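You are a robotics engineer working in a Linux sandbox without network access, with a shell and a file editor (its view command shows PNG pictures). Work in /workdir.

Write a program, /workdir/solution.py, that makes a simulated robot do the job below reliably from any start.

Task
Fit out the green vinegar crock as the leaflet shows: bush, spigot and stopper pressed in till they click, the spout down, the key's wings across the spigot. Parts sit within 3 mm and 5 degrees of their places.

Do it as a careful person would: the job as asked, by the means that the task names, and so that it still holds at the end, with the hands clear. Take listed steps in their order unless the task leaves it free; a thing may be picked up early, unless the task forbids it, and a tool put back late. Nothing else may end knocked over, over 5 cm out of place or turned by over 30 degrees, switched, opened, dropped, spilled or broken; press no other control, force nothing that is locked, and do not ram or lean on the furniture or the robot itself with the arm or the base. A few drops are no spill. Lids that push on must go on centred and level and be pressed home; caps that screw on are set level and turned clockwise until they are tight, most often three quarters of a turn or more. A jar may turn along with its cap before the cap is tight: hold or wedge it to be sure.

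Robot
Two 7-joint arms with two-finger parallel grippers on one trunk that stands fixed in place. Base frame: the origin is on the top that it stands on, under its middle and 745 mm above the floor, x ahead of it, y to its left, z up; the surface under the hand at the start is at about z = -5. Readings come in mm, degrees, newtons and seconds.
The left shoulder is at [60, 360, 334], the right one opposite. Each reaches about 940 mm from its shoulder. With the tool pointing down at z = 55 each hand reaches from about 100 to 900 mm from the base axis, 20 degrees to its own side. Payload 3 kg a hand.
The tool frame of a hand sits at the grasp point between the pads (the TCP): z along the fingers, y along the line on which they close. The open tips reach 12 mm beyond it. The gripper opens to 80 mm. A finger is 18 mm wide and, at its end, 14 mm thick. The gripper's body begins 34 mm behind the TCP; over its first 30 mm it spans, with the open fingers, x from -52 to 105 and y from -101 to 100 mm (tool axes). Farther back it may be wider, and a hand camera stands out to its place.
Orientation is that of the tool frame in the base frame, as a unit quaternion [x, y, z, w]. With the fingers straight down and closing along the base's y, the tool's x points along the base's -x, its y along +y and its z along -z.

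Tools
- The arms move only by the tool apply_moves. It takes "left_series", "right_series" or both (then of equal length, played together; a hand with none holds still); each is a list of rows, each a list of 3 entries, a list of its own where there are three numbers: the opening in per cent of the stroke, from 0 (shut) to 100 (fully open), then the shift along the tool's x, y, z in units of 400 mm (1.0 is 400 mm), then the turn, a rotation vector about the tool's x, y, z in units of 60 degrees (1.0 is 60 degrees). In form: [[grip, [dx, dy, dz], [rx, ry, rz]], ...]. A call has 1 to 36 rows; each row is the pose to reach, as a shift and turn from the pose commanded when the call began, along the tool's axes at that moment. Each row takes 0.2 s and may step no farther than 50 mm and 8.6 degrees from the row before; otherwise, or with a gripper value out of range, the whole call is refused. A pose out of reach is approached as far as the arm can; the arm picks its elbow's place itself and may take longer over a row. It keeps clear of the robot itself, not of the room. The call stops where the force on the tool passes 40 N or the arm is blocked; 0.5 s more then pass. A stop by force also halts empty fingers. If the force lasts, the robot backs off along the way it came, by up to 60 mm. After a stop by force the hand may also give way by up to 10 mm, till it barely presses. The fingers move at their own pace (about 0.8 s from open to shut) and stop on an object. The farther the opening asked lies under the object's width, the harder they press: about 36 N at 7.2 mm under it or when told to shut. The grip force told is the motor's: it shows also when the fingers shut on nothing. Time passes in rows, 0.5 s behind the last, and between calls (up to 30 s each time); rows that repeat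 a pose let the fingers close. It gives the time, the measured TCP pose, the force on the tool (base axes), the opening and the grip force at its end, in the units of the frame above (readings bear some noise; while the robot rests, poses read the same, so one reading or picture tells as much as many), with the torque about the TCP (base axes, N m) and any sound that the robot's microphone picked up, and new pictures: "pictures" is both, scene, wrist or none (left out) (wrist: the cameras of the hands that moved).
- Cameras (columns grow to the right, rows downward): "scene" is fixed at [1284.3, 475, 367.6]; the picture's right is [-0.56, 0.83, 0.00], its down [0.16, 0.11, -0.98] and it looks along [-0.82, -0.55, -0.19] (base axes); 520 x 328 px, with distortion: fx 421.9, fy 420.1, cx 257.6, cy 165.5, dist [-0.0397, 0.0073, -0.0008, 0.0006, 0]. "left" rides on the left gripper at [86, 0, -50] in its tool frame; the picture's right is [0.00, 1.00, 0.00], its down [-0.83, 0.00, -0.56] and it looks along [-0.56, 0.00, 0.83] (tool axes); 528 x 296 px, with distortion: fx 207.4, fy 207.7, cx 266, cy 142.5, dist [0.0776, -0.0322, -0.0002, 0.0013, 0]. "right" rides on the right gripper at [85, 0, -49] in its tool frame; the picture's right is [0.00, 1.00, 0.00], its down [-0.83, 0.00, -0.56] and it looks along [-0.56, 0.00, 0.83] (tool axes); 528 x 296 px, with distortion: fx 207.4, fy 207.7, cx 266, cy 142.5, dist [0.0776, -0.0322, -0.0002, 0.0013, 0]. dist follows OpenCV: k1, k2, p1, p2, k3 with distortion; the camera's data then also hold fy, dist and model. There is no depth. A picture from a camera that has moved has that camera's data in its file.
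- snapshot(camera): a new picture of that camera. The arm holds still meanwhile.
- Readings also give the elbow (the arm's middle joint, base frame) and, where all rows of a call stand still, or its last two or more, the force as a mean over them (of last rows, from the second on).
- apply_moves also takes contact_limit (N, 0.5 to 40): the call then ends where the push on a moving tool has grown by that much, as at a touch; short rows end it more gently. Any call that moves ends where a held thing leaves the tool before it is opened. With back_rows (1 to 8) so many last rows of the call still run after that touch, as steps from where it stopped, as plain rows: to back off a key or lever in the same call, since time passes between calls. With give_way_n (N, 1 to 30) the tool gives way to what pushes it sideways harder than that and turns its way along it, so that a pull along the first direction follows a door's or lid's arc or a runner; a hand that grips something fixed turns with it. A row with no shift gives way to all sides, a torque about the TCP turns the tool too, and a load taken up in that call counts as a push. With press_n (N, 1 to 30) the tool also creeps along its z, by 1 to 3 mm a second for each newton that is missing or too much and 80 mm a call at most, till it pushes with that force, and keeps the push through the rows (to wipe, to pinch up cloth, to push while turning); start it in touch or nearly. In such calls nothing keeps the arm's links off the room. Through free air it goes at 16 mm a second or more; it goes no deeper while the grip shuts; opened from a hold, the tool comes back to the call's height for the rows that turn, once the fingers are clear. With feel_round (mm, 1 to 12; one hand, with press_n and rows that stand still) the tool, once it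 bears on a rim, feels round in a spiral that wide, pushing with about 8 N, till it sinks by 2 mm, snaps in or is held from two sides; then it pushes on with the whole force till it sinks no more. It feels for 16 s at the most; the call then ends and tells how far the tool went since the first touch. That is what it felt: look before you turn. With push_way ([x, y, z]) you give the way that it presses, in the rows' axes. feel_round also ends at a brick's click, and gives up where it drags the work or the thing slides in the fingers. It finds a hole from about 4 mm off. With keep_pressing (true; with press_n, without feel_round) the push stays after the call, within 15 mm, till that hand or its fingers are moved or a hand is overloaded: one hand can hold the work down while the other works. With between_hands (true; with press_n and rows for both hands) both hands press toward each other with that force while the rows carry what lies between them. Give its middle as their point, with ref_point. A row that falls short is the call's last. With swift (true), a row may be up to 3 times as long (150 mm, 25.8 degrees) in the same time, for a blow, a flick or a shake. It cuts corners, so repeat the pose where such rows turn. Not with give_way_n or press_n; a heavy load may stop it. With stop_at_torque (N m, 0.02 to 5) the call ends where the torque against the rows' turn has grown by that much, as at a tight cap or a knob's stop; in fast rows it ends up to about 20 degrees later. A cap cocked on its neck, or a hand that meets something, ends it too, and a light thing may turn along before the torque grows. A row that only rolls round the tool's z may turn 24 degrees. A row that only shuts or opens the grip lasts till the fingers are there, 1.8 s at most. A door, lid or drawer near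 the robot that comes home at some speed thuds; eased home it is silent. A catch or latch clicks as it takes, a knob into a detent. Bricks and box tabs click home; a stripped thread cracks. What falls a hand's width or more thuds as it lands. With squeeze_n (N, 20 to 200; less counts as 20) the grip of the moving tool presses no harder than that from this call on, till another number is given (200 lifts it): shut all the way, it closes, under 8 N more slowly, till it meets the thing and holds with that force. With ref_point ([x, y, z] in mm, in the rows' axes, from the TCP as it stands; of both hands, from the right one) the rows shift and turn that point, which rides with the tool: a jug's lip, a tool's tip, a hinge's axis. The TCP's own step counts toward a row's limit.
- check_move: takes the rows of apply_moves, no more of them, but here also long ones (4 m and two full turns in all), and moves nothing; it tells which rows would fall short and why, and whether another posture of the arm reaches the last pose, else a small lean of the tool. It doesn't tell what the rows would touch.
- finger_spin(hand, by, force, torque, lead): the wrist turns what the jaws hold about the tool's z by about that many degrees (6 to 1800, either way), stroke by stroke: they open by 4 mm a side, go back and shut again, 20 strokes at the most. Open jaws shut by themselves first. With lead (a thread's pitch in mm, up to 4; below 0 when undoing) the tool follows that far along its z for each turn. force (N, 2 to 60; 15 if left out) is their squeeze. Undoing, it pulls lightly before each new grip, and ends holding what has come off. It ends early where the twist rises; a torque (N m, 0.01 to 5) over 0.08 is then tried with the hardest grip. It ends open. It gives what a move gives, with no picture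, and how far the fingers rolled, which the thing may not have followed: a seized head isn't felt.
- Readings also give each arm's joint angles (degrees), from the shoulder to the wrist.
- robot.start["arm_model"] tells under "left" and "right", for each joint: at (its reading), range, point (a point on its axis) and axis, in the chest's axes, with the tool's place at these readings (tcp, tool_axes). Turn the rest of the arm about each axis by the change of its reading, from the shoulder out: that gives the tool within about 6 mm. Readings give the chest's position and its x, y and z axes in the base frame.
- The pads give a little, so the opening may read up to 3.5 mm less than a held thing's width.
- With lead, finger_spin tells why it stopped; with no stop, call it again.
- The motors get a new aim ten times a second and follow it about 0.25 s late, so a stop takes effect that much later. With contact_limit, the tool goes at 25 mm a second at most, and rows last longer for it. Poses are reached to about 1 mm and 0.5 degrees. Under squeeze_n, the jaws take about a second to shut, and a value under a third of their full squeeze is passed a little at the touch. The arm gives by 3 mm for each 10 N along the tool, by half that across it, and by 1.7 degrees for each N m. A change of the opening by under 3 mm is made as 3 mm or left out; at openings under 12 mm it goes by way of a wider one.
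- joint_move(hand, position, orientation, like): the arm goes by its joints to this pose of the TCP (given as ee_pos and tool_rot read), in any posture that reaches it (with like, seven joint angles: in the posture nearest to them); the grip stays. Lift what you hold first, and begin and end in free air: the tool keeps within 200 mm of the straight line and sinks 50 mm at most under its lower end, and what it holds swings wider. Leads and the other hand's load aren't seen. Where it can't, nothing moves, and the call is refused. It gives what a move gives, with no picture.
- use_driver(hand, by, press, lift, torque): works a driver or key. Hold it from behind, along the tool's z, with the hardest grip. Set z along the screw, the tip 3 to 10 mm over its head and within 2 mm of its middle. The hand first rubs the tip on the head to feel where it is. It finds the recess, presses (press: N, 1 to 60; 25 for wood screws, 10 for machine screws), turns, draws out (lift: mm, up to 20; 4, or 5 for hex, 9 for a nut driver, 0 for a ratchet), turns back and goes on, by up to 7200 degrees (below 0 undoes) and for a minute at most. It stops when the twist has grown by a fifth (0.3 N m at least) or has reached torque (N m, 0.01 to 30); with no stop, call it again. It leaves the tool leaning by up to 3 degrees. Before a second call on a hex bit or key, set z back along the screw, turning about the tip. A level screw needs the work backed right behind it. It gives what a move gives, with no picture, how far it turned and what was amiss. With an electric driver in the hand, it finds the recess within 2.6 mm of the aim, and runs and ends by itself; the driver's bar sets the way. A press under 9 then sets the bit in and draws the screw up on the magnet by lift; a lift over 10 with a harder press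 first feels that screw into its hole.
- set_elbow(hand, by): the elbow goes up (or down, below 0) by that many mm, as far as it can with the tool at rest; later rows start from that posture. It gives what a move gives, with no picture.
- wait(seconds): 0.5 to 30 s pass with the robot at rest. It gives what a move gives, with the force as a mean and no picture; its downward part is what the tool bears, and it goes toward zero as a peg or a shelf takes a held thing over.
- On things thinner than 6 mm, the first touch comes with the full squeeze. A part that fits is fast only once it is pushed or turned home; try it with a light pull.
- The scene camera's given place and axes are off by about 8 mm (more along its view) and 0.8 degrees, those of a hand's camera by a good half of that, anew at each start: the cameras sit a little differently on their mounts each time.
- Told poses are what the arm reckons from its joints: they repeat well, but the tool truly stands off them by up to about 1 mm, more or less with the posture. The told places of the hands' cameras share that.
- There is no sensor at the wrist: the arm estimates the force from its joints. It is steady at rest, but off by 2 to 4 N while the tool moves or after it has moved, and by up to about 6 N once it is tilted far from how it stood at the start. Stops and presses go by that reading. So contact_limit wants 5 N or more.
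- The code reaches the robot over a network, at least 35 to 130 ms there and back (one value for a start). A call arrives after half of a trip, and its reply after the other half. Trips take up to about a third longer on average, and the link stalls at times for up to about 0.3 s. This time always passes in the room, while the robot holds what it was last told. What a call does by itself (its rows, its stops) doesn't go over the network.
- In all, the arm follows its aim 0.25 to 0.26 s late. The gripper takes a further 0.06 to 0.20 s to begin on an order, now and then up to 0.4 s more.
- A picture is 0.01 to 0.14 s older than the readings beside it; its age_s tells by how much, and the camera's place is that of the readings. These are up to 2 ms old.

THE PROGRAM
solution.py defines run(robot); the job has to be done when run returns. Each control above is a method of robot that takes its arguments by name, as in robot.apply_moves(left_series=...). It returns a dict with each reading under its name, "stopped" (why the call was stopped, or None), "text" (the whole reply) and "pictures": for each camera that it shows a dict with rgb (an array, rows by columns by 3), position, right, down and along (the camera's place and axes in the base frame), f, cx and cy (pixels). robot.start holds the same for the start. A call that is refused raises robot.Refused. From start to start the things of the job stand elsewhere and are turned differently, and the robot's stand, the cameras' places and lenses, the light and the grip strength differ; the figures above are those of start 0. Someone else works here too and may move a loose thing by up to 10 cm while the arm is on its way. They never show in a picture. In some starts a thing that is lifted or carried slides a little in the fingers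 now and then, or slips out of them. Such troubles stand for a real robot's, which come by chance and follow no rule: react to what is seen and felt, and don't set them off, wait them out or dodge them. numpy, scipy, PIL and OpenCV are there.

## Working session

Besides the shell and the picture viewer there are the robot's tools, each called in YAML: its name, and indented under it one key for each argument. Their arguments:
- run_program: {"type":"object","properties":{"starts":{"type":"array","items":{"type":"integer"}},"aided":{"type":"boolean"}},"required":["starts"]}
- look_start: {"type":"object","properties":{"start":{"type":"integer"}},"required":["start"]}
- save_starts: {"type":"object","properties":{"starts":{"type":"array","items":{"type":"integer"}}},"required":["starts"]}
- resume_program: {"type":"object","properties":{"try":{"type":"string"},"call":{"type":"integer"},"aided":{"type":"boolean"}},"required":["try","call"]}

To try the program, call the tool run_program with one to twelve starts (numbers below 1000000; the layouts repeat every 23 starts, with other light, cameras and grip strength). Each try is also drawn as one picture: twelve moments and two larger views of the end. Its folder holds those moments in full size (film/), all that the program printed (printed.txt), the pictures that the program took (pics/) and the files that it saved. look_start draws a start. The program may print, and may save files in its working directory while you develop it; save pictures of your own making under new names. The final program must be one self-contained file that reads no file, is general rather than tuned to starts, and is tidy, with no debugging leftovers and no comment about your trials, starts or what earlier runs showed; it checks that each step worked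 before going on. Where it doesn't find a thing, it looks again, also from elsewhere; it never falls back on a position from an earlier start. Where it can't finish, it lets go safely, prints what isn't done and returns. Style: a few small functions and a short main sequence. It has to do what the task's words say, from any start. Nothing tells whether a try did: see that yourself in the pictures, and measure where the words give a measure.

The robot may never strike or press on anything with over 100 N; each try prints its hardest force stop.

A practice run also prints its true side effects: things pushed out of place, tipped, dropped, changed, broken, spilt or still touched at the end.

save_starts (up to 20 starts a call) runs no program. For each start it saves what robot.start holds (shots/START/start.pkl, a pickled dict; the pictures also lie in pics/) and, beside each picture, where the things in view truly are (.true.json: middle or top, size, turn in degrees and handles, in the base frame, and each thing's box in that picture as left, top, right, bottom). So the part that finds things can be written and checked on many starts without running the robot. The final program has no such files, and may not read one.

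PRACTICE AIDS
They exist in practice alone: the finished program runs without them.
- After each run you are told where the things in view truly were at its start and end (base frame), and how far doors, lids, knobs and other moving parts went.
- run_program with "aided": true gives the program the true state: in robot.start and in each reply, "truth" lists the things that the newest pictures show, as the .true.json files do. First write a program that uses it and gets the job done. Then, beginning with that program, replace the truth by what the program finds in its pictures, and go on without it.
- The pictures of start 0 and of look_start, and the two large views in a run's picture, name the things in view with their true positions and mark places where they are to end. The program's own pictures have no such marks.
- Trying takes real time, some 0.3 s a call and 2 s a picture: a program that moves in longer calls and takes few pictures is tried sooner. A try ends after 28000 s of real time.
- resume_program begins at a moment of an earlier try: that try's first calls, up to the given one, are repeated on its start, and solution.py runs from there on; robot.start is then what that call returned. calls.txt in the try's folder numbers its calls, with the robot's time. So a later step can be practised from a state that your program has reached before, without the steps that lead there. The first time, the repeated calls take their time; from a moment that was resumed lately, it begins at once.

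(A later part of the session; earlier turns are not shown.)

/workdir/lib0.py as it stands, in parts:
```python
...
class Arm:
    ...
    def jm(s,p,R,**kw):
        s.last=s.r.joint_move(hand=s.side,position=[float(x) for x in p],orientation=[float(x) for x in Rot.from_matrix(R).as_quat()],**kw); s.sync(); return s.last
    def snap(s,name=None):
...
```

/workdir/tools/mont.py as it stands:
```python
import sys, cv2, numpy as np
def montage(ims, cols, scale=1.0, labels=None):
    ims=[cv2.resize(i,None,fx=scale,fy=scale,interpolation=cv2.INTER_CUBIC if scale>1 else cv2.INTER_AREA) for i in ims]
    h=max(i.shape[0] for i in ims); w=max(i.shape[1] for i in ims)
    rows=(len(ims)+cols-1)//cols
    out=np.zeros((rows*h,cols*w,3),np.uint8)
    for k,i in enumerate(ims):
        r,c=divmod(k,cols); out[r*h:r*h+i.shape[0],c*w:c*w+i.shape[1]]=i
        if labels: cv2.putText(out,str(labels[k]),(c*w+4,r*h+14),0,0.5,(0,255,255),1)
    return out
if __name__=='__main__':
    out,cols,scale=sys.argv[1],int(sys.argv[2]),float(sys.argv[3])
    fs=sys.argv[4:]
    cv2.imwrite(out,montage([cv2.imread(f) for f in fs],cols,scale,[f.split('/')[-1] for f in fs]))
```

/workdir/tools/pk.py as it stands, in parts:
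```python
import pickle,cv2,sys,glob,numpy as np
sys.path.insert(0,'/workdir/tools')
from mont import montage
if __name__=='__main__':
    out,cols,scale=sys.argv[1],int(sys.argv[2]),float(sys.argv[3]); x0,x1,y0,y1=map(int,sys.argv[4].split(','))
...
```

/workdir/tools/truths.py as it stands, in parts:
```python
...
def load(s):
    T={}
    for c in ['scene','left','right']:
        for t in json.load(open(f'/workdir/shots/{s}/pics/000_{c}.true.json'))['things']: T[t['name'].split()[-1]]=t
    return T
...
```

View /workdir/v/a.png

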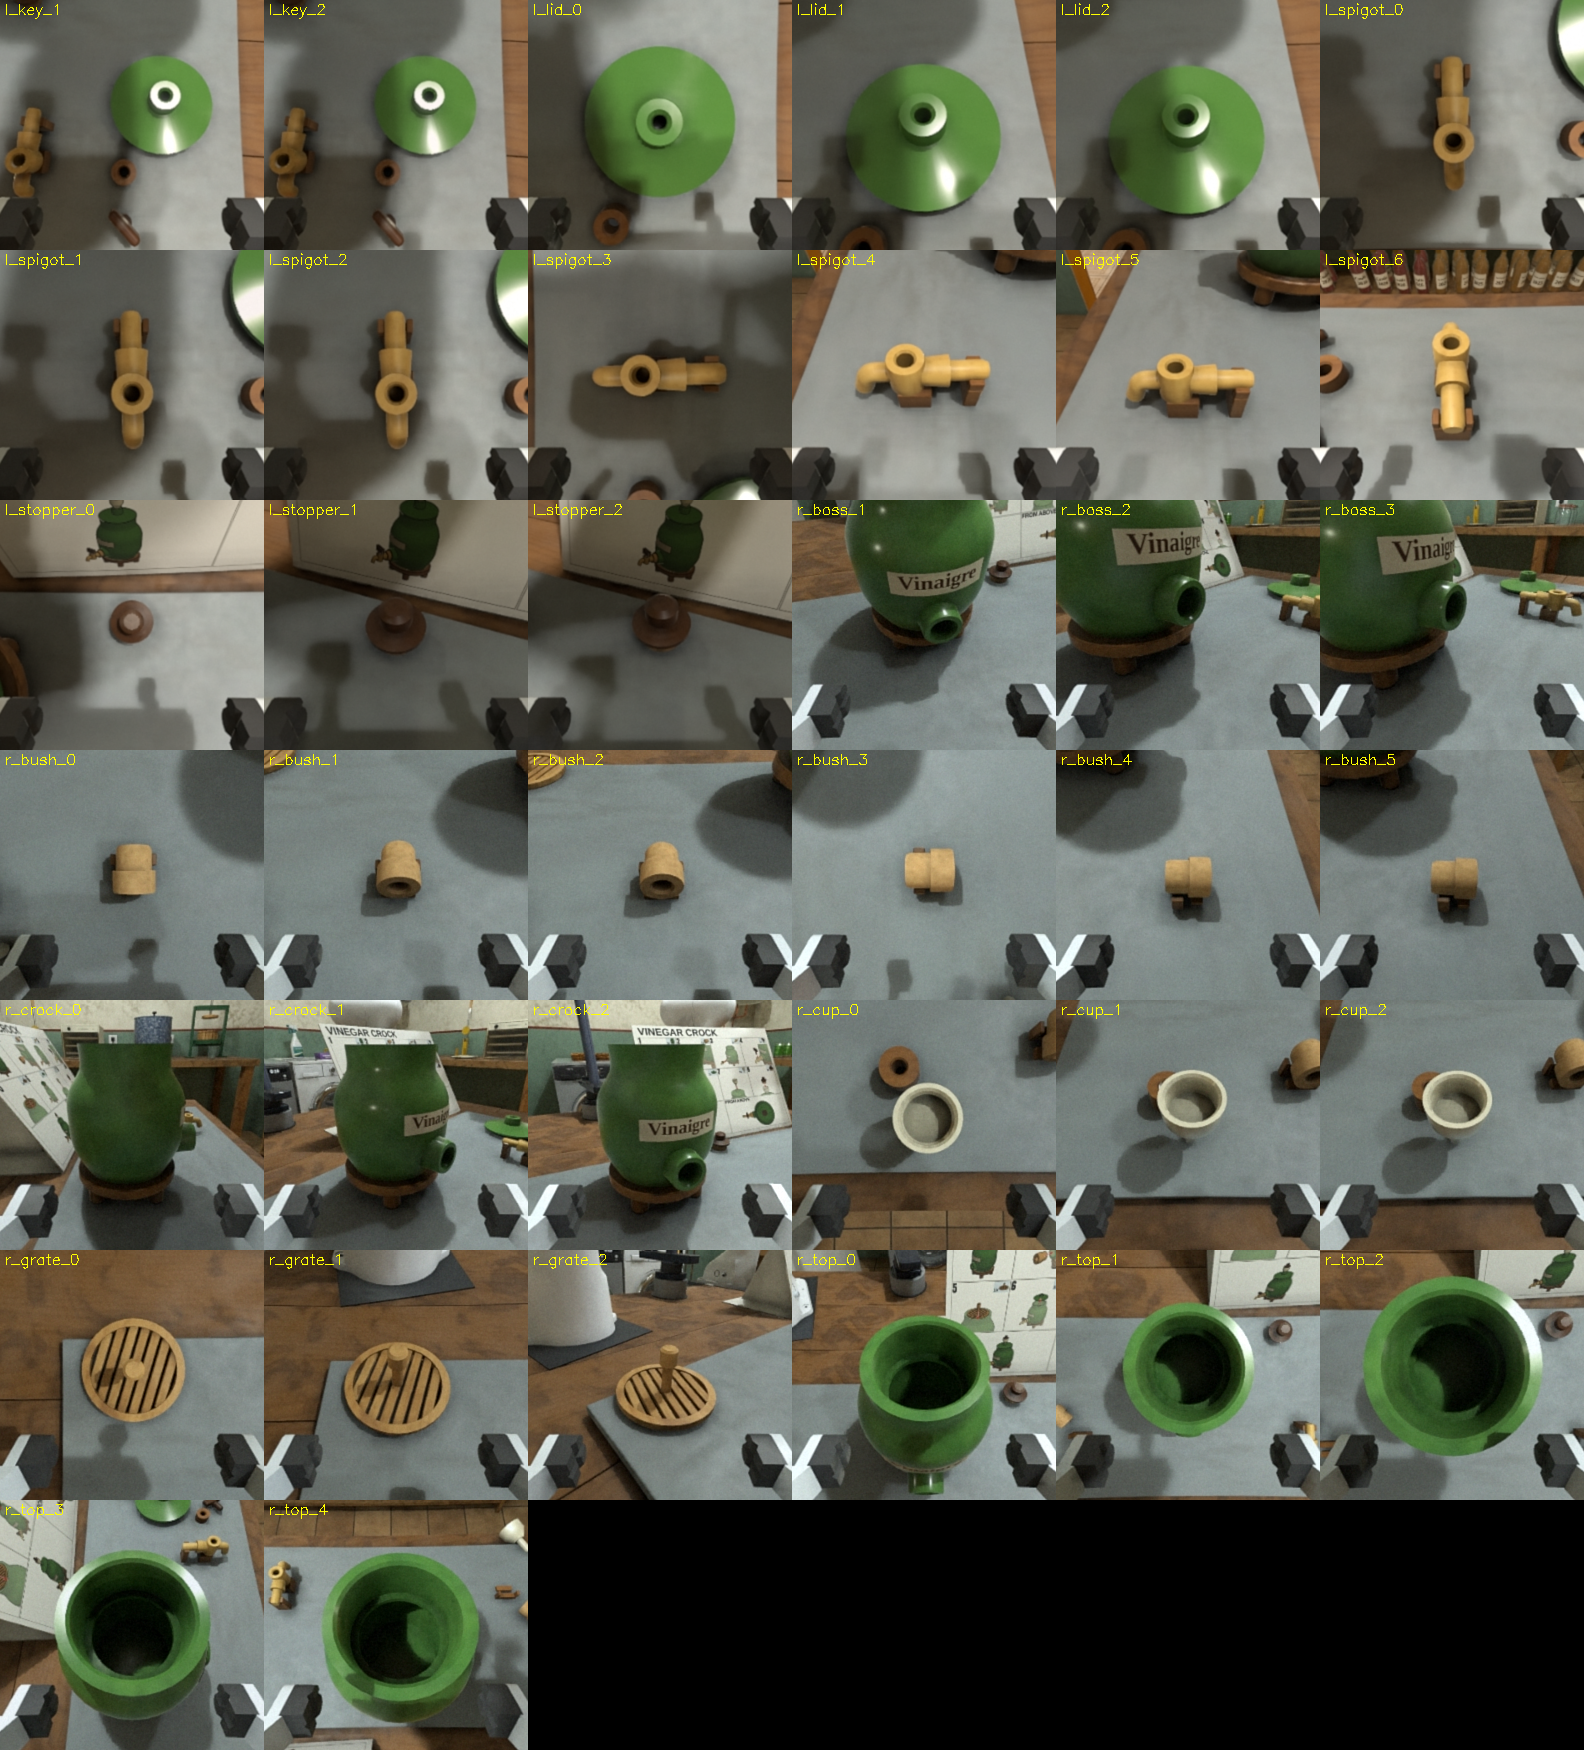

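View /workdir/runs/005_start2/film.png

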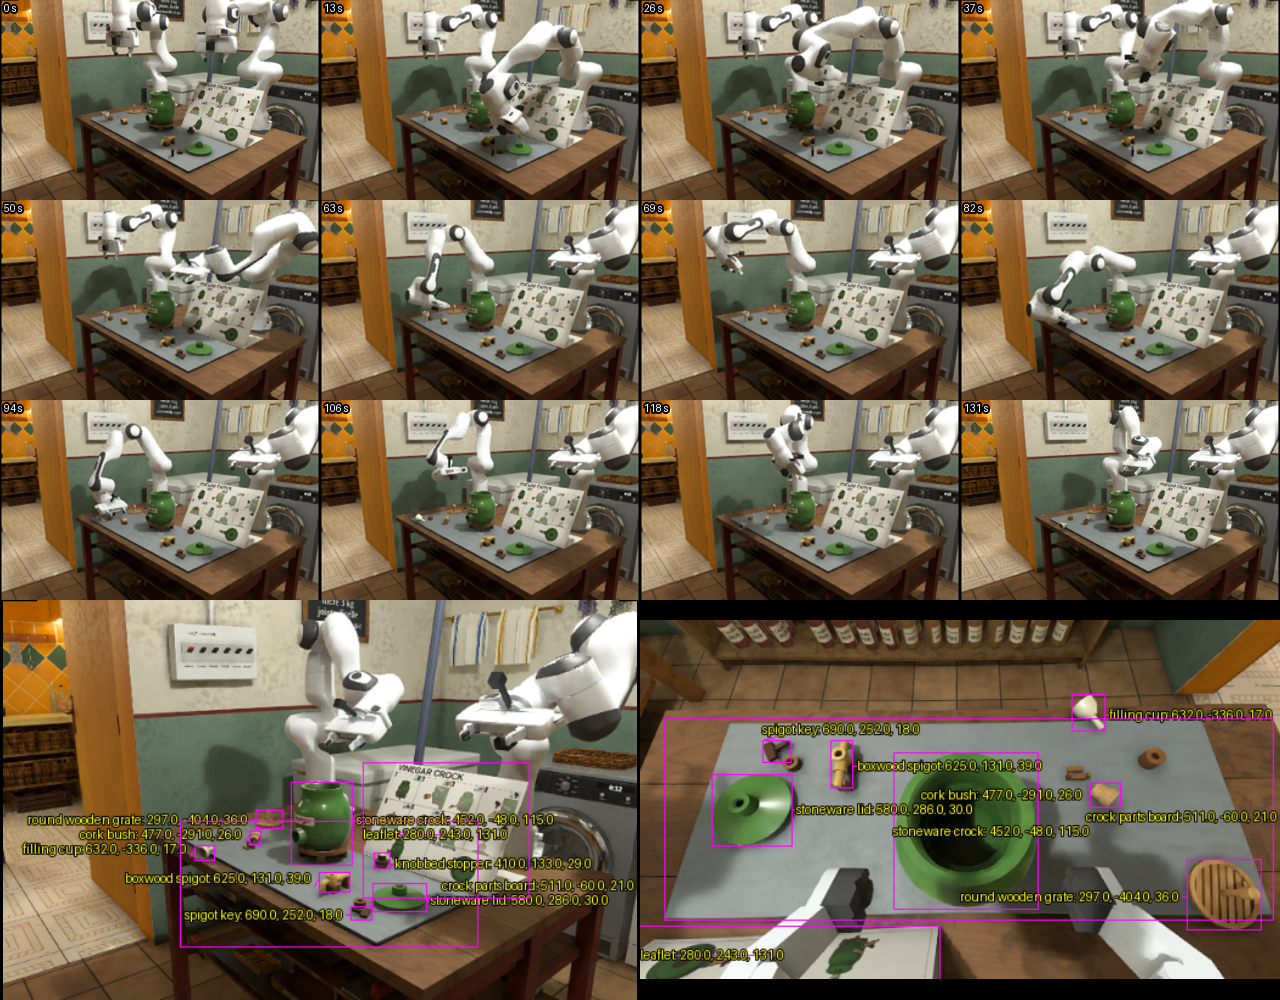

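```bash
cd /workdir && cat > tools/ba.py <<'EOF'
import pickle,cv2,sys,glob,numpy as np
from scipy.spatial.transform import Rotation as Rot
from scipy.optimize import least_squares
def K(p): return np.array([[p['f'],0,p['cx']],[0,p['fy'],p['cy']],[0,0,1]])
def camR(p): return Rot.from_matrix(np.column_stack([p['right'],p['down'],p['along']])).as_matrix()
def fix(p,x):
    R=camR(p); return np.array(p['position'])+R@x[:3],R@Rot.from_rotvec(np.radians(x[3:6])).as_matrix()
def project(p,x,P):
    c,R=fix(p,x); q=(np.asarray(P,float)-c)@R; a=q[...,0]/q[...,2]; b=q[...,1]/q[...,2]; r=np.minimum(a*a+b*b,3); k1,k2,p1,p2,k3=p['dist']
    s=1+k1*r+k2*r*r
    return np.stack([(a*s+2*p1*a*b+p2*(r+2*a*a))*p['f']+p['cx'],(b*s+p1*(r+2*b*b)+2*p2*a*b)*p['fy']+p['cy']],-1)
def calib(pics,verbose=True):
    sift=cv2.SIFT_create(contrastThreshold=0.02,enable_precise_upscale=True); F=[]
    for p in pics:
        g=cv2.cvtColor(p['rgb'],cv2.COLOR_RGB2GRAY); m=np.full(g.shape,255,np.uint8); m[190:]=0
        k,d=sift.detectAndCompute(g,m)
        n=cv2.undistortPoints(np.array([q.pt for q in k])[:,None],K(p),np.array(p['dist']))[:,0]
        n=np.c_[n,np.ones(len(n))]; F.append((n/np.linalg.norm(n,axis=1)[:,None],d))
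    bf=cv2.BFMatcher(); M=[]
    def res(x,M):
        C=[fix(p,x) for p in pics]; out=[]
        for i,j,a,b in M:
            A=a@C[i][1].T; B=b@C[j][1].T; t=C[j][0]-C[i][0]
            out.append(207*(np.cross(A,B)@t)/np.sqrt((np.cross(A,t)**2).sum(1)+(np.cross(B,t)**2).sum(1)))
        return np.concatenate(out)
    for i in range(len(pics)):
        for j in range(i):
            if np.linalg.norm(np.subtract(pics[i]['position'],pics[j]['position']))<30: continue
            m=[a for a,b in bf.knnMatch(F[i][1],F[j][1],2) if a.distance<0.7*b.distance]
            if len(m)<5: continue
            a=F[i][0][[q.queryIdx for q in m]]; b=F[j][0][[q.trainIdx for q in m]]
            ok=abs(res(np.zeros(6),[(i,j,a,b)]))<12
            if ok.sum()>=5: M.append((i,j,a[ok],b[ok]))
    x=np.zeros(6)
    for s in (3,1,0.4): r=least_squares(res,x,args=(M,),loss='cauchy',f_scale=s); x=r.x
    if verbose: print(len(M),len(r.fun),'med',np.median(abs(r.fun)).round(2),'x',x.round(2),'sd',(0.4*np.sqrt(np.diag(np.linalg.inv(r.jac.T@r.jac)))).round(2))
    return x
def rect(p,x,o,a,b,ra,rb,s=5,grid=10):
    A,B=np.meshgrid(np.arange(ra[0],ra[1],1/s),np.arange(rb[1],rb[0],-1/s))
    uv=project(p,x,o+A[...,None]*a+B[...,None]*b).astype(np.float32)
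    im=cv2.remap(p['rgb'][:,:,::-1].copy(),uv[...,0],uv[...,1],cv2.INTER_CUBIC); im=(255*(im/255.)**0.7).astype(np.uint8); g=im.copy()
    for t in range(-300,300,grid):
        cv2.line(g,(int((t-ra[0])*s),0),(int((t-ra[0])*s),9999),(255,255,0)); cv2.line(g,(0,int((rb[1]-t)*s)),(9999,int((rb[1]-t)*s)),(255,255,0))
    im=cv2.addWeighted(im,0.7,g,0.3,0)
    for t in range(-300,300,grid):
        cv2.putText(im,str(t),(int((t-ra[0])*s),10),0,0.33,(0,255,255)); cv2.putText(im,str(t),(0,int((rb[1]-t)*s)),0,0.33,(0,255,255))
    return im
if __name__=='__main__':
    for s in 'lr':
        pics=[pickle.load(open(f,'rb'))['pic'] for f in sorted(glob.glob(sys.argv[1]+f'/{s}_*.pkl'))]
        if pics: calib(pics); calib(pics[::2]); calib(pics[1::2])
EOF
python3 tools/ba.py runs/005_start2; python3 - <<'EOF'
import pickle,numpy as np,cv2
from scipy.spatial.transform import Rotation as Rot
print(cv2.__version__)
for s in range(5):
    d=pickle.load(open(f'/workdir/shots/{s}/start.pkl','rb'))
    for h in ('left','right'):
        p=d['pictures'][h]; R=Rot.from_quat(d[h+'_tool_rot']).as_matrix()
        print(s,h,(R.T@(p['position']-d[h+'_ee_pos'])).round(1),(R.T@p['along']).round(3),p['f'],p['fy'],p['cx'],p['cy'],p['dist'])
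EOF
```

```text
6 78 med 0.14 x [ 3.3  -2.2   7.6  -0.92 -0.02  0.18] sd [0.41 0.99 1.42 0.29 0.14 0.18]
2 34 med 0.11 x [19.66 -8.82 -3.92 -2.25 -0.6   1.26] sd [24.5  11.8  16.57  2.45  0.63  1.63]
2 15 med 0.17 x [100.56 243.21  29.85  -1.93  -9.73 -15.2 ] sd [198.5  346.77  51.13   1.57  10.29  15.94]
40 950 med 0.22 x [-0.38  0.79 -6.82 -0.16 -0.06  0.3 ] sd [0.37 0.42 0.35 0.06 0.04 0.04]
9 174 med 0.23 x [-0.6   2.42 -4.78 -0.   -0.03  0.23] sd [0.48 1.76 1.49 0.13 0.08 0.09]
8 149 med 0.2 x [-0.26  1.04 -7.77  0.09 -0.27  0.29] sd [1.33 1.61 0.92 0.18 0.13 0.06]
4.12.0
0 left [ 86.6   0.3 -51. ] [-0.562  0.     0.827] 207.4 207.7 266.0 142.5 [ 0.0776 -0.0322 -0.0002  0.0013  0.    ]
0 right [ 84.3  -1.2 -48.8] [-0.562 -0.001  0.827] 207.4 207.7 266.0 142.5 [ 0.0776 -0.0322 -0.0002  0.0013  0.    ]
1 left [ 86.    0.4 -51.2] [-0.562  0.002  0.827] 207.4 207.7 266.0 142.5 [ 0.0776 -0.0322 -0.0002  0.0013  0.    ]
1 right [ 85.5  -1.  -50.2] [-0.563  0.002  0.827] 207.4 207.7 266.0 142.5 [ 0.0776 -0.0322 -0.0002  0.0013  0.    ]
2 left [ 86.3   0.3 -51.2] [-0.561  0.     0.828] 207.4 207.7 266.0 142.5 [ 0.0776 -0.0322 -0.0002  0.0013  0.    ]
2 right [ 85.6  -1.2 -50. ] [-0.56   0.     0.828] 207.4 207.7 266.0 142.5 [ 0.0776 -0.0322 -0.0002  0.0013  0.    ]
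3 left [ 86.5   0.3 -51.4] [-0.562 -0.002  0.827] 207.4 207.7 266.0 142.5 [ 0.0776 -0.0322 -0.0002  0.0013  0.    ]
3 right [ 85.6  -1.  -50.1] [-0.562 -0.001  0.827] 207.4 207.7 266.0 142.5 [ 0.0776 -0.0322 -0.0002  0.0013  0.    ]
4 left [ 86.6   0.3 -51.1] [-0.562  0.001  0.827] 207.4 207.7 266.0 142.5 [ 0.0776 -0.0322 -0.0002  0.0013  0.    ]
4 right [ 85.4  -0.8 -50.1] [-0.563  0.001  0.827] 207.4 207.7 266.0 142.5 [ 0.0776 -0.0322 -0.0002  0.0013  0.    ]
```

```bash
cd /workdir && python3 - <<'EOF'
import sys; sys.path.insert(0,'tools')
from ba import *; from mont import montage
g=lambda n: pickle.load(open(f'runs/005_start2/{n}.pkl','rb'))
for s in 'lr':
    D=[pickle.load(open(f,'rb')) for f in sorted(glob.glob(f'runs/005_start2/{s}_*.pkl'))]
    X=np.array([np.r_[d['pose'][1].T@(d['pic']['position']-d['pose'][0]),np.degrees(Rot.from_matrix(d['pose'][1].T@camR(d['pic'])).as_rotvec())] for d in D]); print(X.mean(0).round(2),X.std(0).round(2))
xl=np.array([3.3,-2.2,7.6,-0.92,-0.02,0.18]); xr=np.array([-0.38,0.79,-6.82,-0.16,-0.06,0.3])
a=np.radians(-12); u=np.array([np.cos(a),np.sin(a),0]); Z=np.array([0,0,1.]); v=np.cross(Z,u)
c=np.array([453,-47,10.])-7.5*u
ims=[rect(g('r_crock_0')['pic'],xr,c,u,Z,(-100,110),(-5,225),3),rect(g('r_top_2')['pic'],xr,c+210*Z,v,-u,(-70,70),(-70,70),4.6)]
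top=montage(ims,2)
b=np.array([527,-267,32.]); s=np.array([620,132,39.])
ims=[rect(g('r_bush_3')['pic'],xr,b,u,v,(-25,25),(-25,25),6),rect(g('l_spigot_3')['pic'],xl,s,u,v,(-55,55),(-25,25),6),rect(g('r_bush_1')['pic'],xr,b+17*u,v,Z,(-25,25),(-25,25),6)]
mid=np.hstack(ims)
ims=[rect(g('r_crock_2')['pic'],xr,c+96*u,v,Z,(-30,30),(35,95),5),rect(g('l_spigot_5')['pic'],xl,s,u,Z,(-55,55),(-25,25),6),rect(g('r_cup_0')['pic'],xr,np.array([568,-386,74.]),u,v,(-25,25),(-25,25),6)]
low=np.hstack(ims)
W=max(top.shape[1],mid.shape[1]); pad=lambda i: np.pad(i,((0,0),(0,W-i.shape[1]),(0,0)))
cv2.imwrite('v/a.png',np.vstack([pad(top),pad(mid),pad(low)]))
cv2.imwrite('v/b.png',montage([g(n)['pic']['rgb'][190:296,70:460,::-1].copy() for n in ('r_bush_0','l_spigot_6')],1,3.5))
EOF
```

```text
[ 86.52   0.27 -51.31 -26.75 -26.75  87.05] [0.15 0.17 0.23 0.08 0.06 0.04]
[ 85.58  -1.02 -50.03 -26.72 -26.77  87.11] [0.23 0.17 0.21 0.08 0.08 0.07]
```

View /workdir/v/a.png

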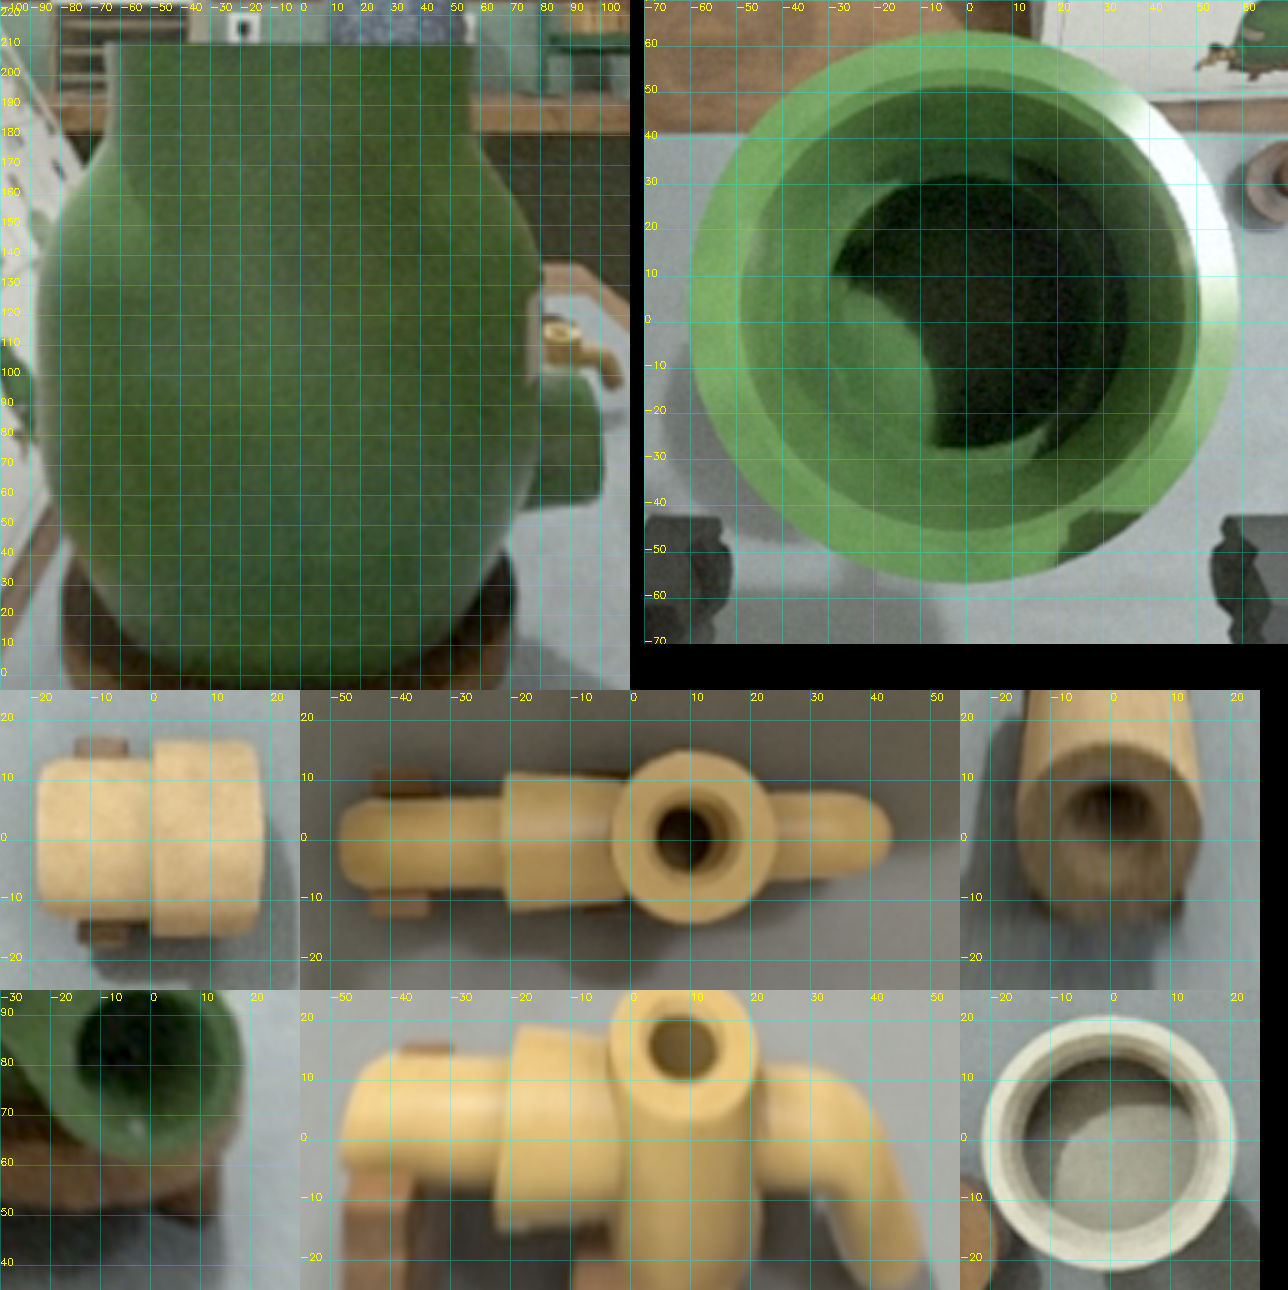

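View /workdir/v/b.png

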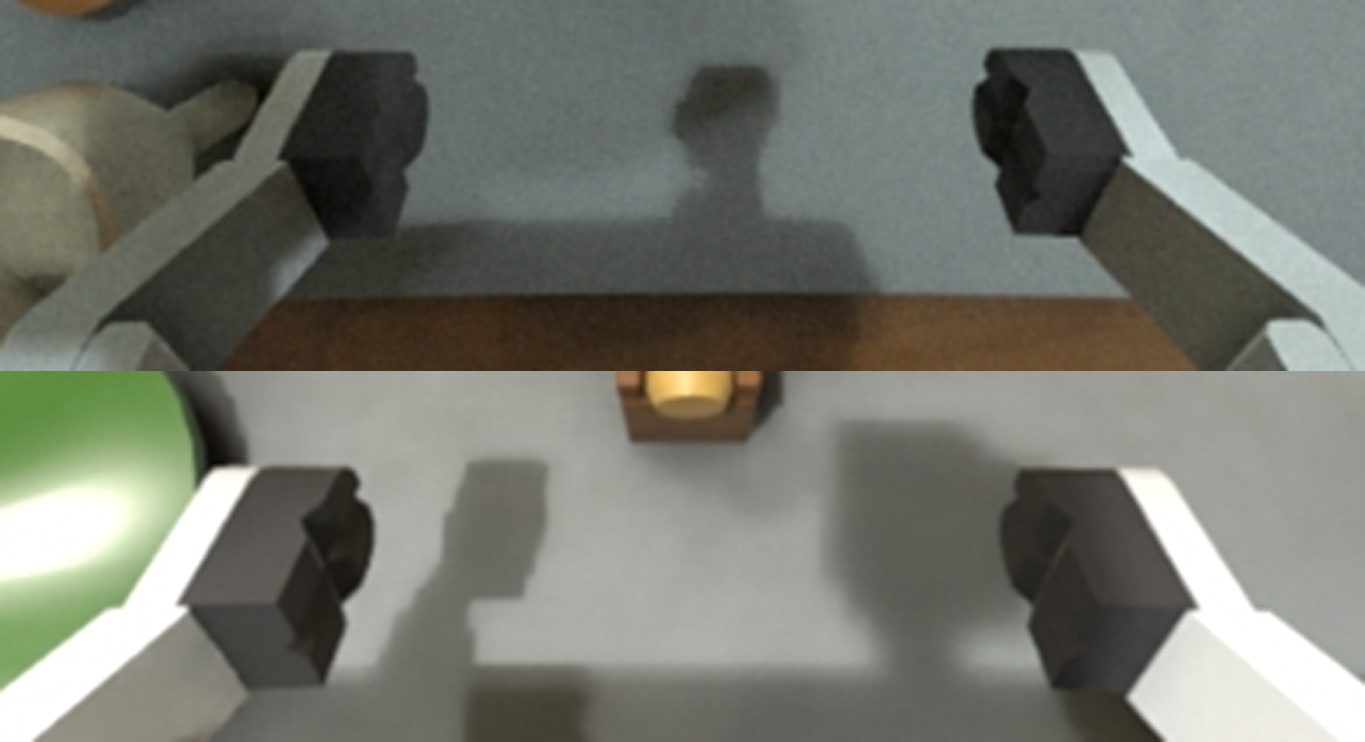

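```bash
cd /workdir && mkdir -p src && cat > src/a_geom.py <<'EOF'
"""Fit out the vinegar crock: bush, spigot, key, grate, lid, filling cup and stopper, in the leaflet's order.

Every thing has a solid model. Its pose is found by fitting the model's edges to the pictures of the hand
cameras. Lengths are in mm, angles in degrees, poses are 4 x 4 matrices.
"""
import itertools

import cv2
import numpy as np
from numpy.linalg import inv, norm
from scipy.optimize import least_squares
from scipy.spatial.transform import Rotation


# ---------------------------------------------------------------- poses

def pose(x=0.0, y=0.0, z=0.0, roll=0.0, pitch=0.0, yaw=0.0):
    return frame(Rotation.from_euler("xyz", [roll, pitch, yaw], degrees=True).as_matrix(), [x, y, z])


def frame(axes, origin):
    result = np.eye(4)
    result[:3, :3], result[:3, 3] = axes, origin
    return result


def apply(at, points):
    return np.asarray(points, float) @ at[:3, :3].T + at[:3, 3]


def turn_between(a, b):
    """The rotation vector from a to b, in a's axes."""
    return Rotation.from_matrix(a[:3, :3].T @ b[:3, :3]).as_rotvec(degrees=True)


def gap(a, b):
    return norm(a[:3, 3] - b[:3, 3])


def heading(vector):
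    return np.degrees(np.arctan2(vector[1], vector[0]))


def angle(a, b):
    return np.degrees(np.arccos(np.clip(np.dot(a, b), -1, 1)))


def unit(vectors):
    return vectors / np.maximum(norm(vectors, axis=-1, keepdims=True), 1e-9)


def blend(a, b, share):
    turn = Rotation.from_rotvec(share * turn_between(a, b), degrees=True).as_matrix()
    return frame(a[:3, :3] @ turn, a[:3, 3] + share * (b[:3, 3] - a[:3, 3]))


# ---------------------------------------------------------------- solid models

class Solid:
    """A profile of (radius, height) corners, listed anticlockwise, swept round the z axis of `at`.

    With `slab`, the section is a rectangle that is so many times as long in x as in y.
    """

    def __init__(self, colour, profile, at=pose(), slab=None):
        self.colour, self.at, self.slab = colour, at, slab
        profile = np.array(profile, float)
        self.low = profile[:, 1].min() - 1
        cells = np.round((profile - [0, self.low]) * 4).astype(np.int32)
        self.mask = cv2.fillPoly(np.zeros(cells.max(0)[::-1] + 3, np.uint8), [cells], 1)
        if slab:
            section = np.array([[slab, 1], [-slab, 1], [-slab, -1], [slab, -1]])
        else:
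            turns = np.radians(np.arange(0, 360, 7.5 if profile[:, 0].max() > 14 else 15))
            section = np.c_[np.cos(turns), np.sin(turns)]
        rings = apply(at, [np.c_[r * section, np.full(len(section), z)] for r, z in profile])
        above, beside = np.roll(rings, -1, 0), np.roll(rings, -1, 1)
        faces = unit(np.cross(np.roll(above, -1, 1) - rings, above - beside))
        spacing = max(2, norm(np.ptp(rings, axis=(0, 1))) / 30)
        edges = []
        for ends, others in ((beside, np.roll(faces, 1, 0)), (above, np.roll(faces, 1, 1))):
            for a, b, one, other in zip(*(v.reshape(-1, 3) for v in (rings, ends, faces, others))):
                if norm(b - a) > 0.1 and norm(one) > 0.5 and norm(other) > 0.5 and one @ other < 0.99999:
                    count = max(1, round(norm(b - a) / spacing))
                    edges += [(a + (b - a) * (i + 0.5) / count, unit(b - a), one, other) for i in range(count)]
        self.edges = np.array(edges)

    def contains(self, points):
        x, y, z = np.moveaxis(apply(inv(self.at), points), -1, 0)
        radius = np.maximum(abs(x) / self.slab, abs(y)) if self.slab else np.hypot(x, y)
        rows = np.clip(np.round((z - self.low) * 4), 0, self.mask.shape[0] - 1).astype(int)
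        return self.mask[rows, np.minimum(np.round(radius * 4), self.mask.shape[1] - 1).astype(int)] > 0


def hidden(points, eye, bodies):
    """Which points lie behind one of the (model, pose) bodies, seen from the eye."""
    rays = points[:, None] + unit(eye - points)[:, None] * np.geomspace(1.5, 190, 30)[:, None]
    result = np.zeros(len(points), bool)
    for model, at in bodies:
        local = apply(inv(at), rays)
        for solid in model:
            result |= solid.contains(local).any(1)
    return result


def outline(model, at, eye, others=()):
    """Points and directions of the silhouettes and creases that the eye sees, and which are silhouettes."""
    points, along, one, other = np.concatenate([solid.edges for solid in model]).transpose(1, 0, 2)
    to_eye = apply(inv(at), eye) - points
    sees_one, sees_other = (one * to_eye).sum(1) > 0, (other * to_eye).sum(1) > 0
    rim = sees_one != sees_other
    keep = np.flatnonzero(rim | (sees_one & ((one * other).sum(1) < 0.8)))
    lifted = apply(at, points[keep] + 0.4 * unit(one[keep] + other[keep]))
    keep = keep[~hidden(lifted, eye, [(model, at), *others])]
    return points[keep], along[keep], rim[keep]


EOF
cat > src/c_view.py <<'EOF'
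# ---------------------------------------------------------------- seeing

class View:
    """One picture of a hand camera, with the camera's pose corrected by its mount."""

    def __init__(self, picture, tool, opening, mount=pose()):
        axes = Rotation.from_matrix(np.column_stack([picture[k] for k in ("right", "down", "along")])).as_matrix()
        self.at = frame(axes, picture["position"]) @ mount
        self.eye, self.tool, self.opening, self.lens = self.at[:3, 3], tool, opening, picture
        rgb = cv2.GaussianBlur(np.asarray(picture["rgb"], np.float32), (0, 0), 0.6)
        self.contrast = rgb @ np.float32([[0.33, 1.5, 1], [0.33, -1.5, 1], [0.33, 0, -2]])
        self.light = cv2.GaussianBlur(rgb.mean(2), (0, 0), 3) + 15
        self.tint = np.log(rgb + 6) @ np.float32([[0.33, 1, 0], [0.33, -1, -1], [0.33, 0, 1]])
        self.clear = np.pad(np.ones(np.subtract(rgb.shape[:2], 6), np.uint8), 3)
        for side, piece in itertools.product((1, -1), FINGER):
            corners = [(x * edge, side * (opening / 2 + y), z) for x, y, z in piece for edge in (1, -1)]
            cv2.fillConvexPoly(self.clear, cv2.convexHull(np.int32(self.project(apply(tool, corners)))), 0)

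    def project(self, points):
        x, y, z = np.moveaxis(apply(inv(self.at), points), -1, 0)
        x, y = x / np.maximum(z, 1), y / np.maximum(z, 1)
        k1, k2, p1, p2, k3 = self.lens["dist"]
        r = np.minimum(x * x + y * y, 2.2)
        scale = 1 + r * (k1 + r * (k2 + r * k3)) + np.clip(2 * (p1 * y + p2 * x), -0.1, 0.1)
        return np.stack([(x * scale + p2 * r) * self.lens["f"] + self.lens["cx"],
                         (y * scale + p1 * r) * self.lens["fy"] + self.lens["cy"]], -1)

    def across(self, points, along):
        """The picture's direction across each edge."""
        return unit(self.project(points + 0.2 * along) - self.project(points))[:, ::-1] * [1, -1]

    def edges_near(self, pixels, across, reach):
        """How far across each pixel the likeliest edge lies, and how clear it is (0 to 1)."""
        steps = np.arange(-reach - 1, reach + 1.1, 0.5)
        line = sample(self.contrast, pixels[:, None] + across[:, None] * steps[:, None], cv2.INTER_CUBIC)
        slope = norm(line[:, 2:] - line[:, :-2], axis=2) / sample(self.light, pixels[:, None]).clip(1)
        before, here, after = slope[:, :-2], slope[:, 1:-1], slope[:, 2:]
        peaks = here * (here >= before) * (here > after)
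        best = np.arange(len(pixels)), np.argmax(peaks * np.exp(-(steps[2:-2] / reach) ** 2), 1)
        fine = 0.25 * (after - before)[best] / np.maximum((2 * here - before - after)[best], 1e-6)
        clarity = np.clip((peaks[best] - 0.03) / 0.15, 0, 1) * sample(self.clear, pixels[:, None])[:, 0]
        return steps[2:-2][best[1]] + np.clip(fine, -0.5, 0.5), clarity


def sample(image, pixels, mode=cv2.INTER_NEAREST):
    return cv2.remap(image, np.float32(np.clip(pixels, -9, 9999)), None, mode)


EOF
cat > src/b_models.py <<'EOF'
FINGER = [[(10.5, -1.5, 12), (10.5, 16, 12), (10.5, -1.5, -11), (10.5, 17, -11)],
          [(12, 7, -8), (12, 17, -8), (12, 5, -40), (12, 34, -40)]]
EOF
cat > tools/shape.py <<'EOF'
import sys,pickle,glob; sys.path.insert(0,'/workdir/tools')
from mont import montage
for f in ('a_geom','b_models','c_view'): exec(open(f'/workdir/src/{f}.py').read())
def mount(x): return frame(Rotation.from_rotvec(x[3:],degrees=True).as_matrix(),x[:3])
def oldview(n,x,run='005_start2'):
    d=pickle.load(open(f'/workdir/runs/{run}/{n}.pkl','rb')); return View(d['pic'],frame(d['pose'][1],d['pose'][0]),80,mount(np.array(x)))
def draw(v,items,size=330,pad=8):
    P=[]
    for model,at in items:
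        p,a,rim=outline(model,at,v.eye,[i for i in items if i[0] is not model]); P.append(v.project(apply(at,p)))
    lo=P[0].min(0).clip(0,[528,296]); hi=P[0].max(0).clip(0,[528,296]); c=(lo+hi)/2; h=(hi-lo).max()/2+pad; s=size/2/h
    M=np.array([[s,0,size/2-s*c[0]],[0,s,size/2-s*c[1]]])
    im=cv2.warpAffine(np.ascontiguousarray(v.lens['rgb'][:,:,::-1]),M,(size,size),flags=cv2.INTER_CUBIC); im=(255*(im/255.)**0.7).astype(np.uint8)
    for q in np.concatenate(P): cv2.circle(im,tuple(int(t) for t in np.round((q.clip(-999,999)@M[:,:2].T+M[:,2])*8)),6,(255,0,255),-1,cv2.LINE_AA,3)
    return im
def shapefit(build,par,views,free,reaches=(5,3,2,1.5,1.5),prior=3):
    """build(par)->(model, pose or list of poses per view)"""
    par=dict(par)
    for reach in reaches:
        def ed(par):
            m,at=build(par); E=np.concatenate([s.edges for s in m]); return m,(at if isinstance(at,list) else [at]*len(views)),E
        m,ats,E=ed(par); D=[]
        for k in free:
            for e in (1e-3,-1e-3,1e-5):
                m2,a2,E2=ed({**par,k:par[k]+e})
                if len(E2)==len(E): break
            D.append((a2,E2,e))
        from scipy.spatial import cKDTree
        tree=cKDTree(E[:,0]); J=[];r=[];w=[]
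        for i,v in enumerate(views):
            at=ats[i]; p,a,rim=outline(m,at,v.eye); idx=tree.query(p)[1]; W=apply(at,p); px=v.project(W); n=v.across(W,a@at[:3,:3].T)
            off,cl=v.edges_near(px,n,reach); r.append(off); w.append(cl)
            J.append(np.array([((v.project(apply(a2[i],E2[idx,0]))-px)*n).sum(1)/e for a2,E2,e in D]).T)
        J=np.concatenate(J);r=np.concatenate(r);w=np.concatenate(w)
        s=least_squares(lambda x:np.r_[w*(J@x-r),x/prior],np.zeros(len(free)),loss='cauchy',f_scale=reach/3)
        for k,d in zip(free,s.x): par[k]+=d
    print({k:round(float(par[k]),1) for k in free},'med',np.median(abs(r[w>0.5])).round(2))
    return par
EOF
cat > tools/m1.py <<'EOF'
from shape import *
xl=[3.3,-2.2,7.6,-0.92,-0.02,0.18]; xr=[-0.38,0.79,-6.82,-0.16,-0.06,0.3]
X=lambda **k: pose(pitch=90,**k)
def crock(p):
    g=type('o',(),p)
    return [Solid('green',[(0,36),(g.r0,36),(g.r1,60),(g.r2,90),(g.r3,120),(g.r4,145),(g.r5,165),(g.r6,185),(g.ro,210),(g.ri,210),(g.rn,g.zn),(g.rn,g.zl),(g.rl,g.zl),(g.rl,140),(0,140)]),
      Solid('green',[(g.bi,70),(g.b0,70),(g.b1,g.bx),(g.bc,g.bx),(g.bi,g.bx-2)],X(z=g.bz))],pose(g.x,g.y,g.z,yaw=g.yaw)
par=dict(x=442.7,y=-46,z=10,yaw=-12,r0=60,r1=70,r2=77,r3=78,r4=76,r5=68,r6=60,ro=60,ri=51.5,rn=49,zn=207,zl=150,rl=42,bi=13.3,b0=24,b1=21,bx=99,bc=15.5,bz=82)
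V=[oldview('r_'+n,xr) for n in 'crock_0 crock_1 crock_2 top_0 top_1 top_2 top_3 top_4 boss_3'.split()]
par=shapefit(crock,par,V,list(par)); ims=[draw(V[i],[crock(par)],400) for i in (0,2,3,5)]; ims.append(draw(V[8],[(crock(par)[0][1:],crock(par)[1]),crock(par)],400))
def bush(p):
    g=type('o',(),p)
    return [Solid('cork',[(g.ri,-g.l),(g.rs-g.c,-g.l),(g.rs,-g.l+g.c),(g.rs,0),(g.rh,0),(g.rh2,g.h),(g.rc,g.h),(g.ri,g.h-2)],X())],pose(g.x,g.y,g.z,yaw=g.yaw,pitch=g.pi)
par=dict(x=528,y=-267,z=32,yaw=-12,pi=0,ri=7.7,l=18.1,c=1.5,rs=13,rh=16,rh2=16,h=16,rc=9.5)
V=[oldview(f'r_bush_{n}',xr) for n in range(6)]
par=shapefit(bush,par,V,list(par)); ims+=[draw(V[i],[bush(par)],400) for i in (1,3)]
def grate(p):
    g=type('o',(),p)
    return [Solid('oak',[(g.ri,0),(g.ro,0),(g.ro,g.h),(g.ri,g.h)]),Solid('oak',[(0,6),(g.rs,6),(g.rs,g.z1),(g.rk,g.z2),(g.rk,g.top),(0,g.top)])],pose(g.x,g.y,g.z)
par=dict(x=298,y=-404,z=10,ri=41,ro=48,h=6,rs=6,z1=32,z2=36,rk=8,top=52)
V=[oldview(f'r_grate_{n}',xr) for n in range(3)]
par=shapefit(grate,par,V,list(par)); ims+=[draw(V[i],[grate(par)],400) for i in (2,)]
cv2.imwrite('/workdir/v/a.png',montage(ims,4))
EOF
cd tools && time python3 m1.py
```

```text
{'x': 442.4, 'y': -45.6, 'z': 10.7, 'yaw': -11.6, 'r0': 55.5, 'r1': 71.6, 'r2': 80.2, 'r3': 81.0, 'r4': 79.7, 'r5': 69.0, 'r6': 58.1, 'ro': 59.9, 'ri': 51.8, 'rn': 49.3, 'zn': 207.0, 'zl': 152.6, 'rl': 41.8, 'bi': 13.4, 'b0': 23.8, 'b1': 19.9, 'bx': 97.9, 'bc': 14.7, 'bz': 79.5} med 0.26
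{'x': 527.4, 'y': -267.0, 'z': 32.4, 'yaw': -12.2, 'pi': -0.0, 'ri': 6.8, 'l': 17.9, 'c': 0.2, 'rs': 12.8, 'rh': 16.4, 'rh2': 15.5, 'h': 16.1, 'rc': 8.8} med 0.32
{'x': 297.0, 'y': -404.1, 'z': 16.3, 'ri': 41.1, 'ro': 48.3, 'h': 2.1, 'rs': 7.3, 'z1': 19.4, 'z2': 25.4, 'rk': 8.2, 'top': 44.5} med 0.27
real	0m8.009s
user	0m8.997s
sys	0m0.201s
```

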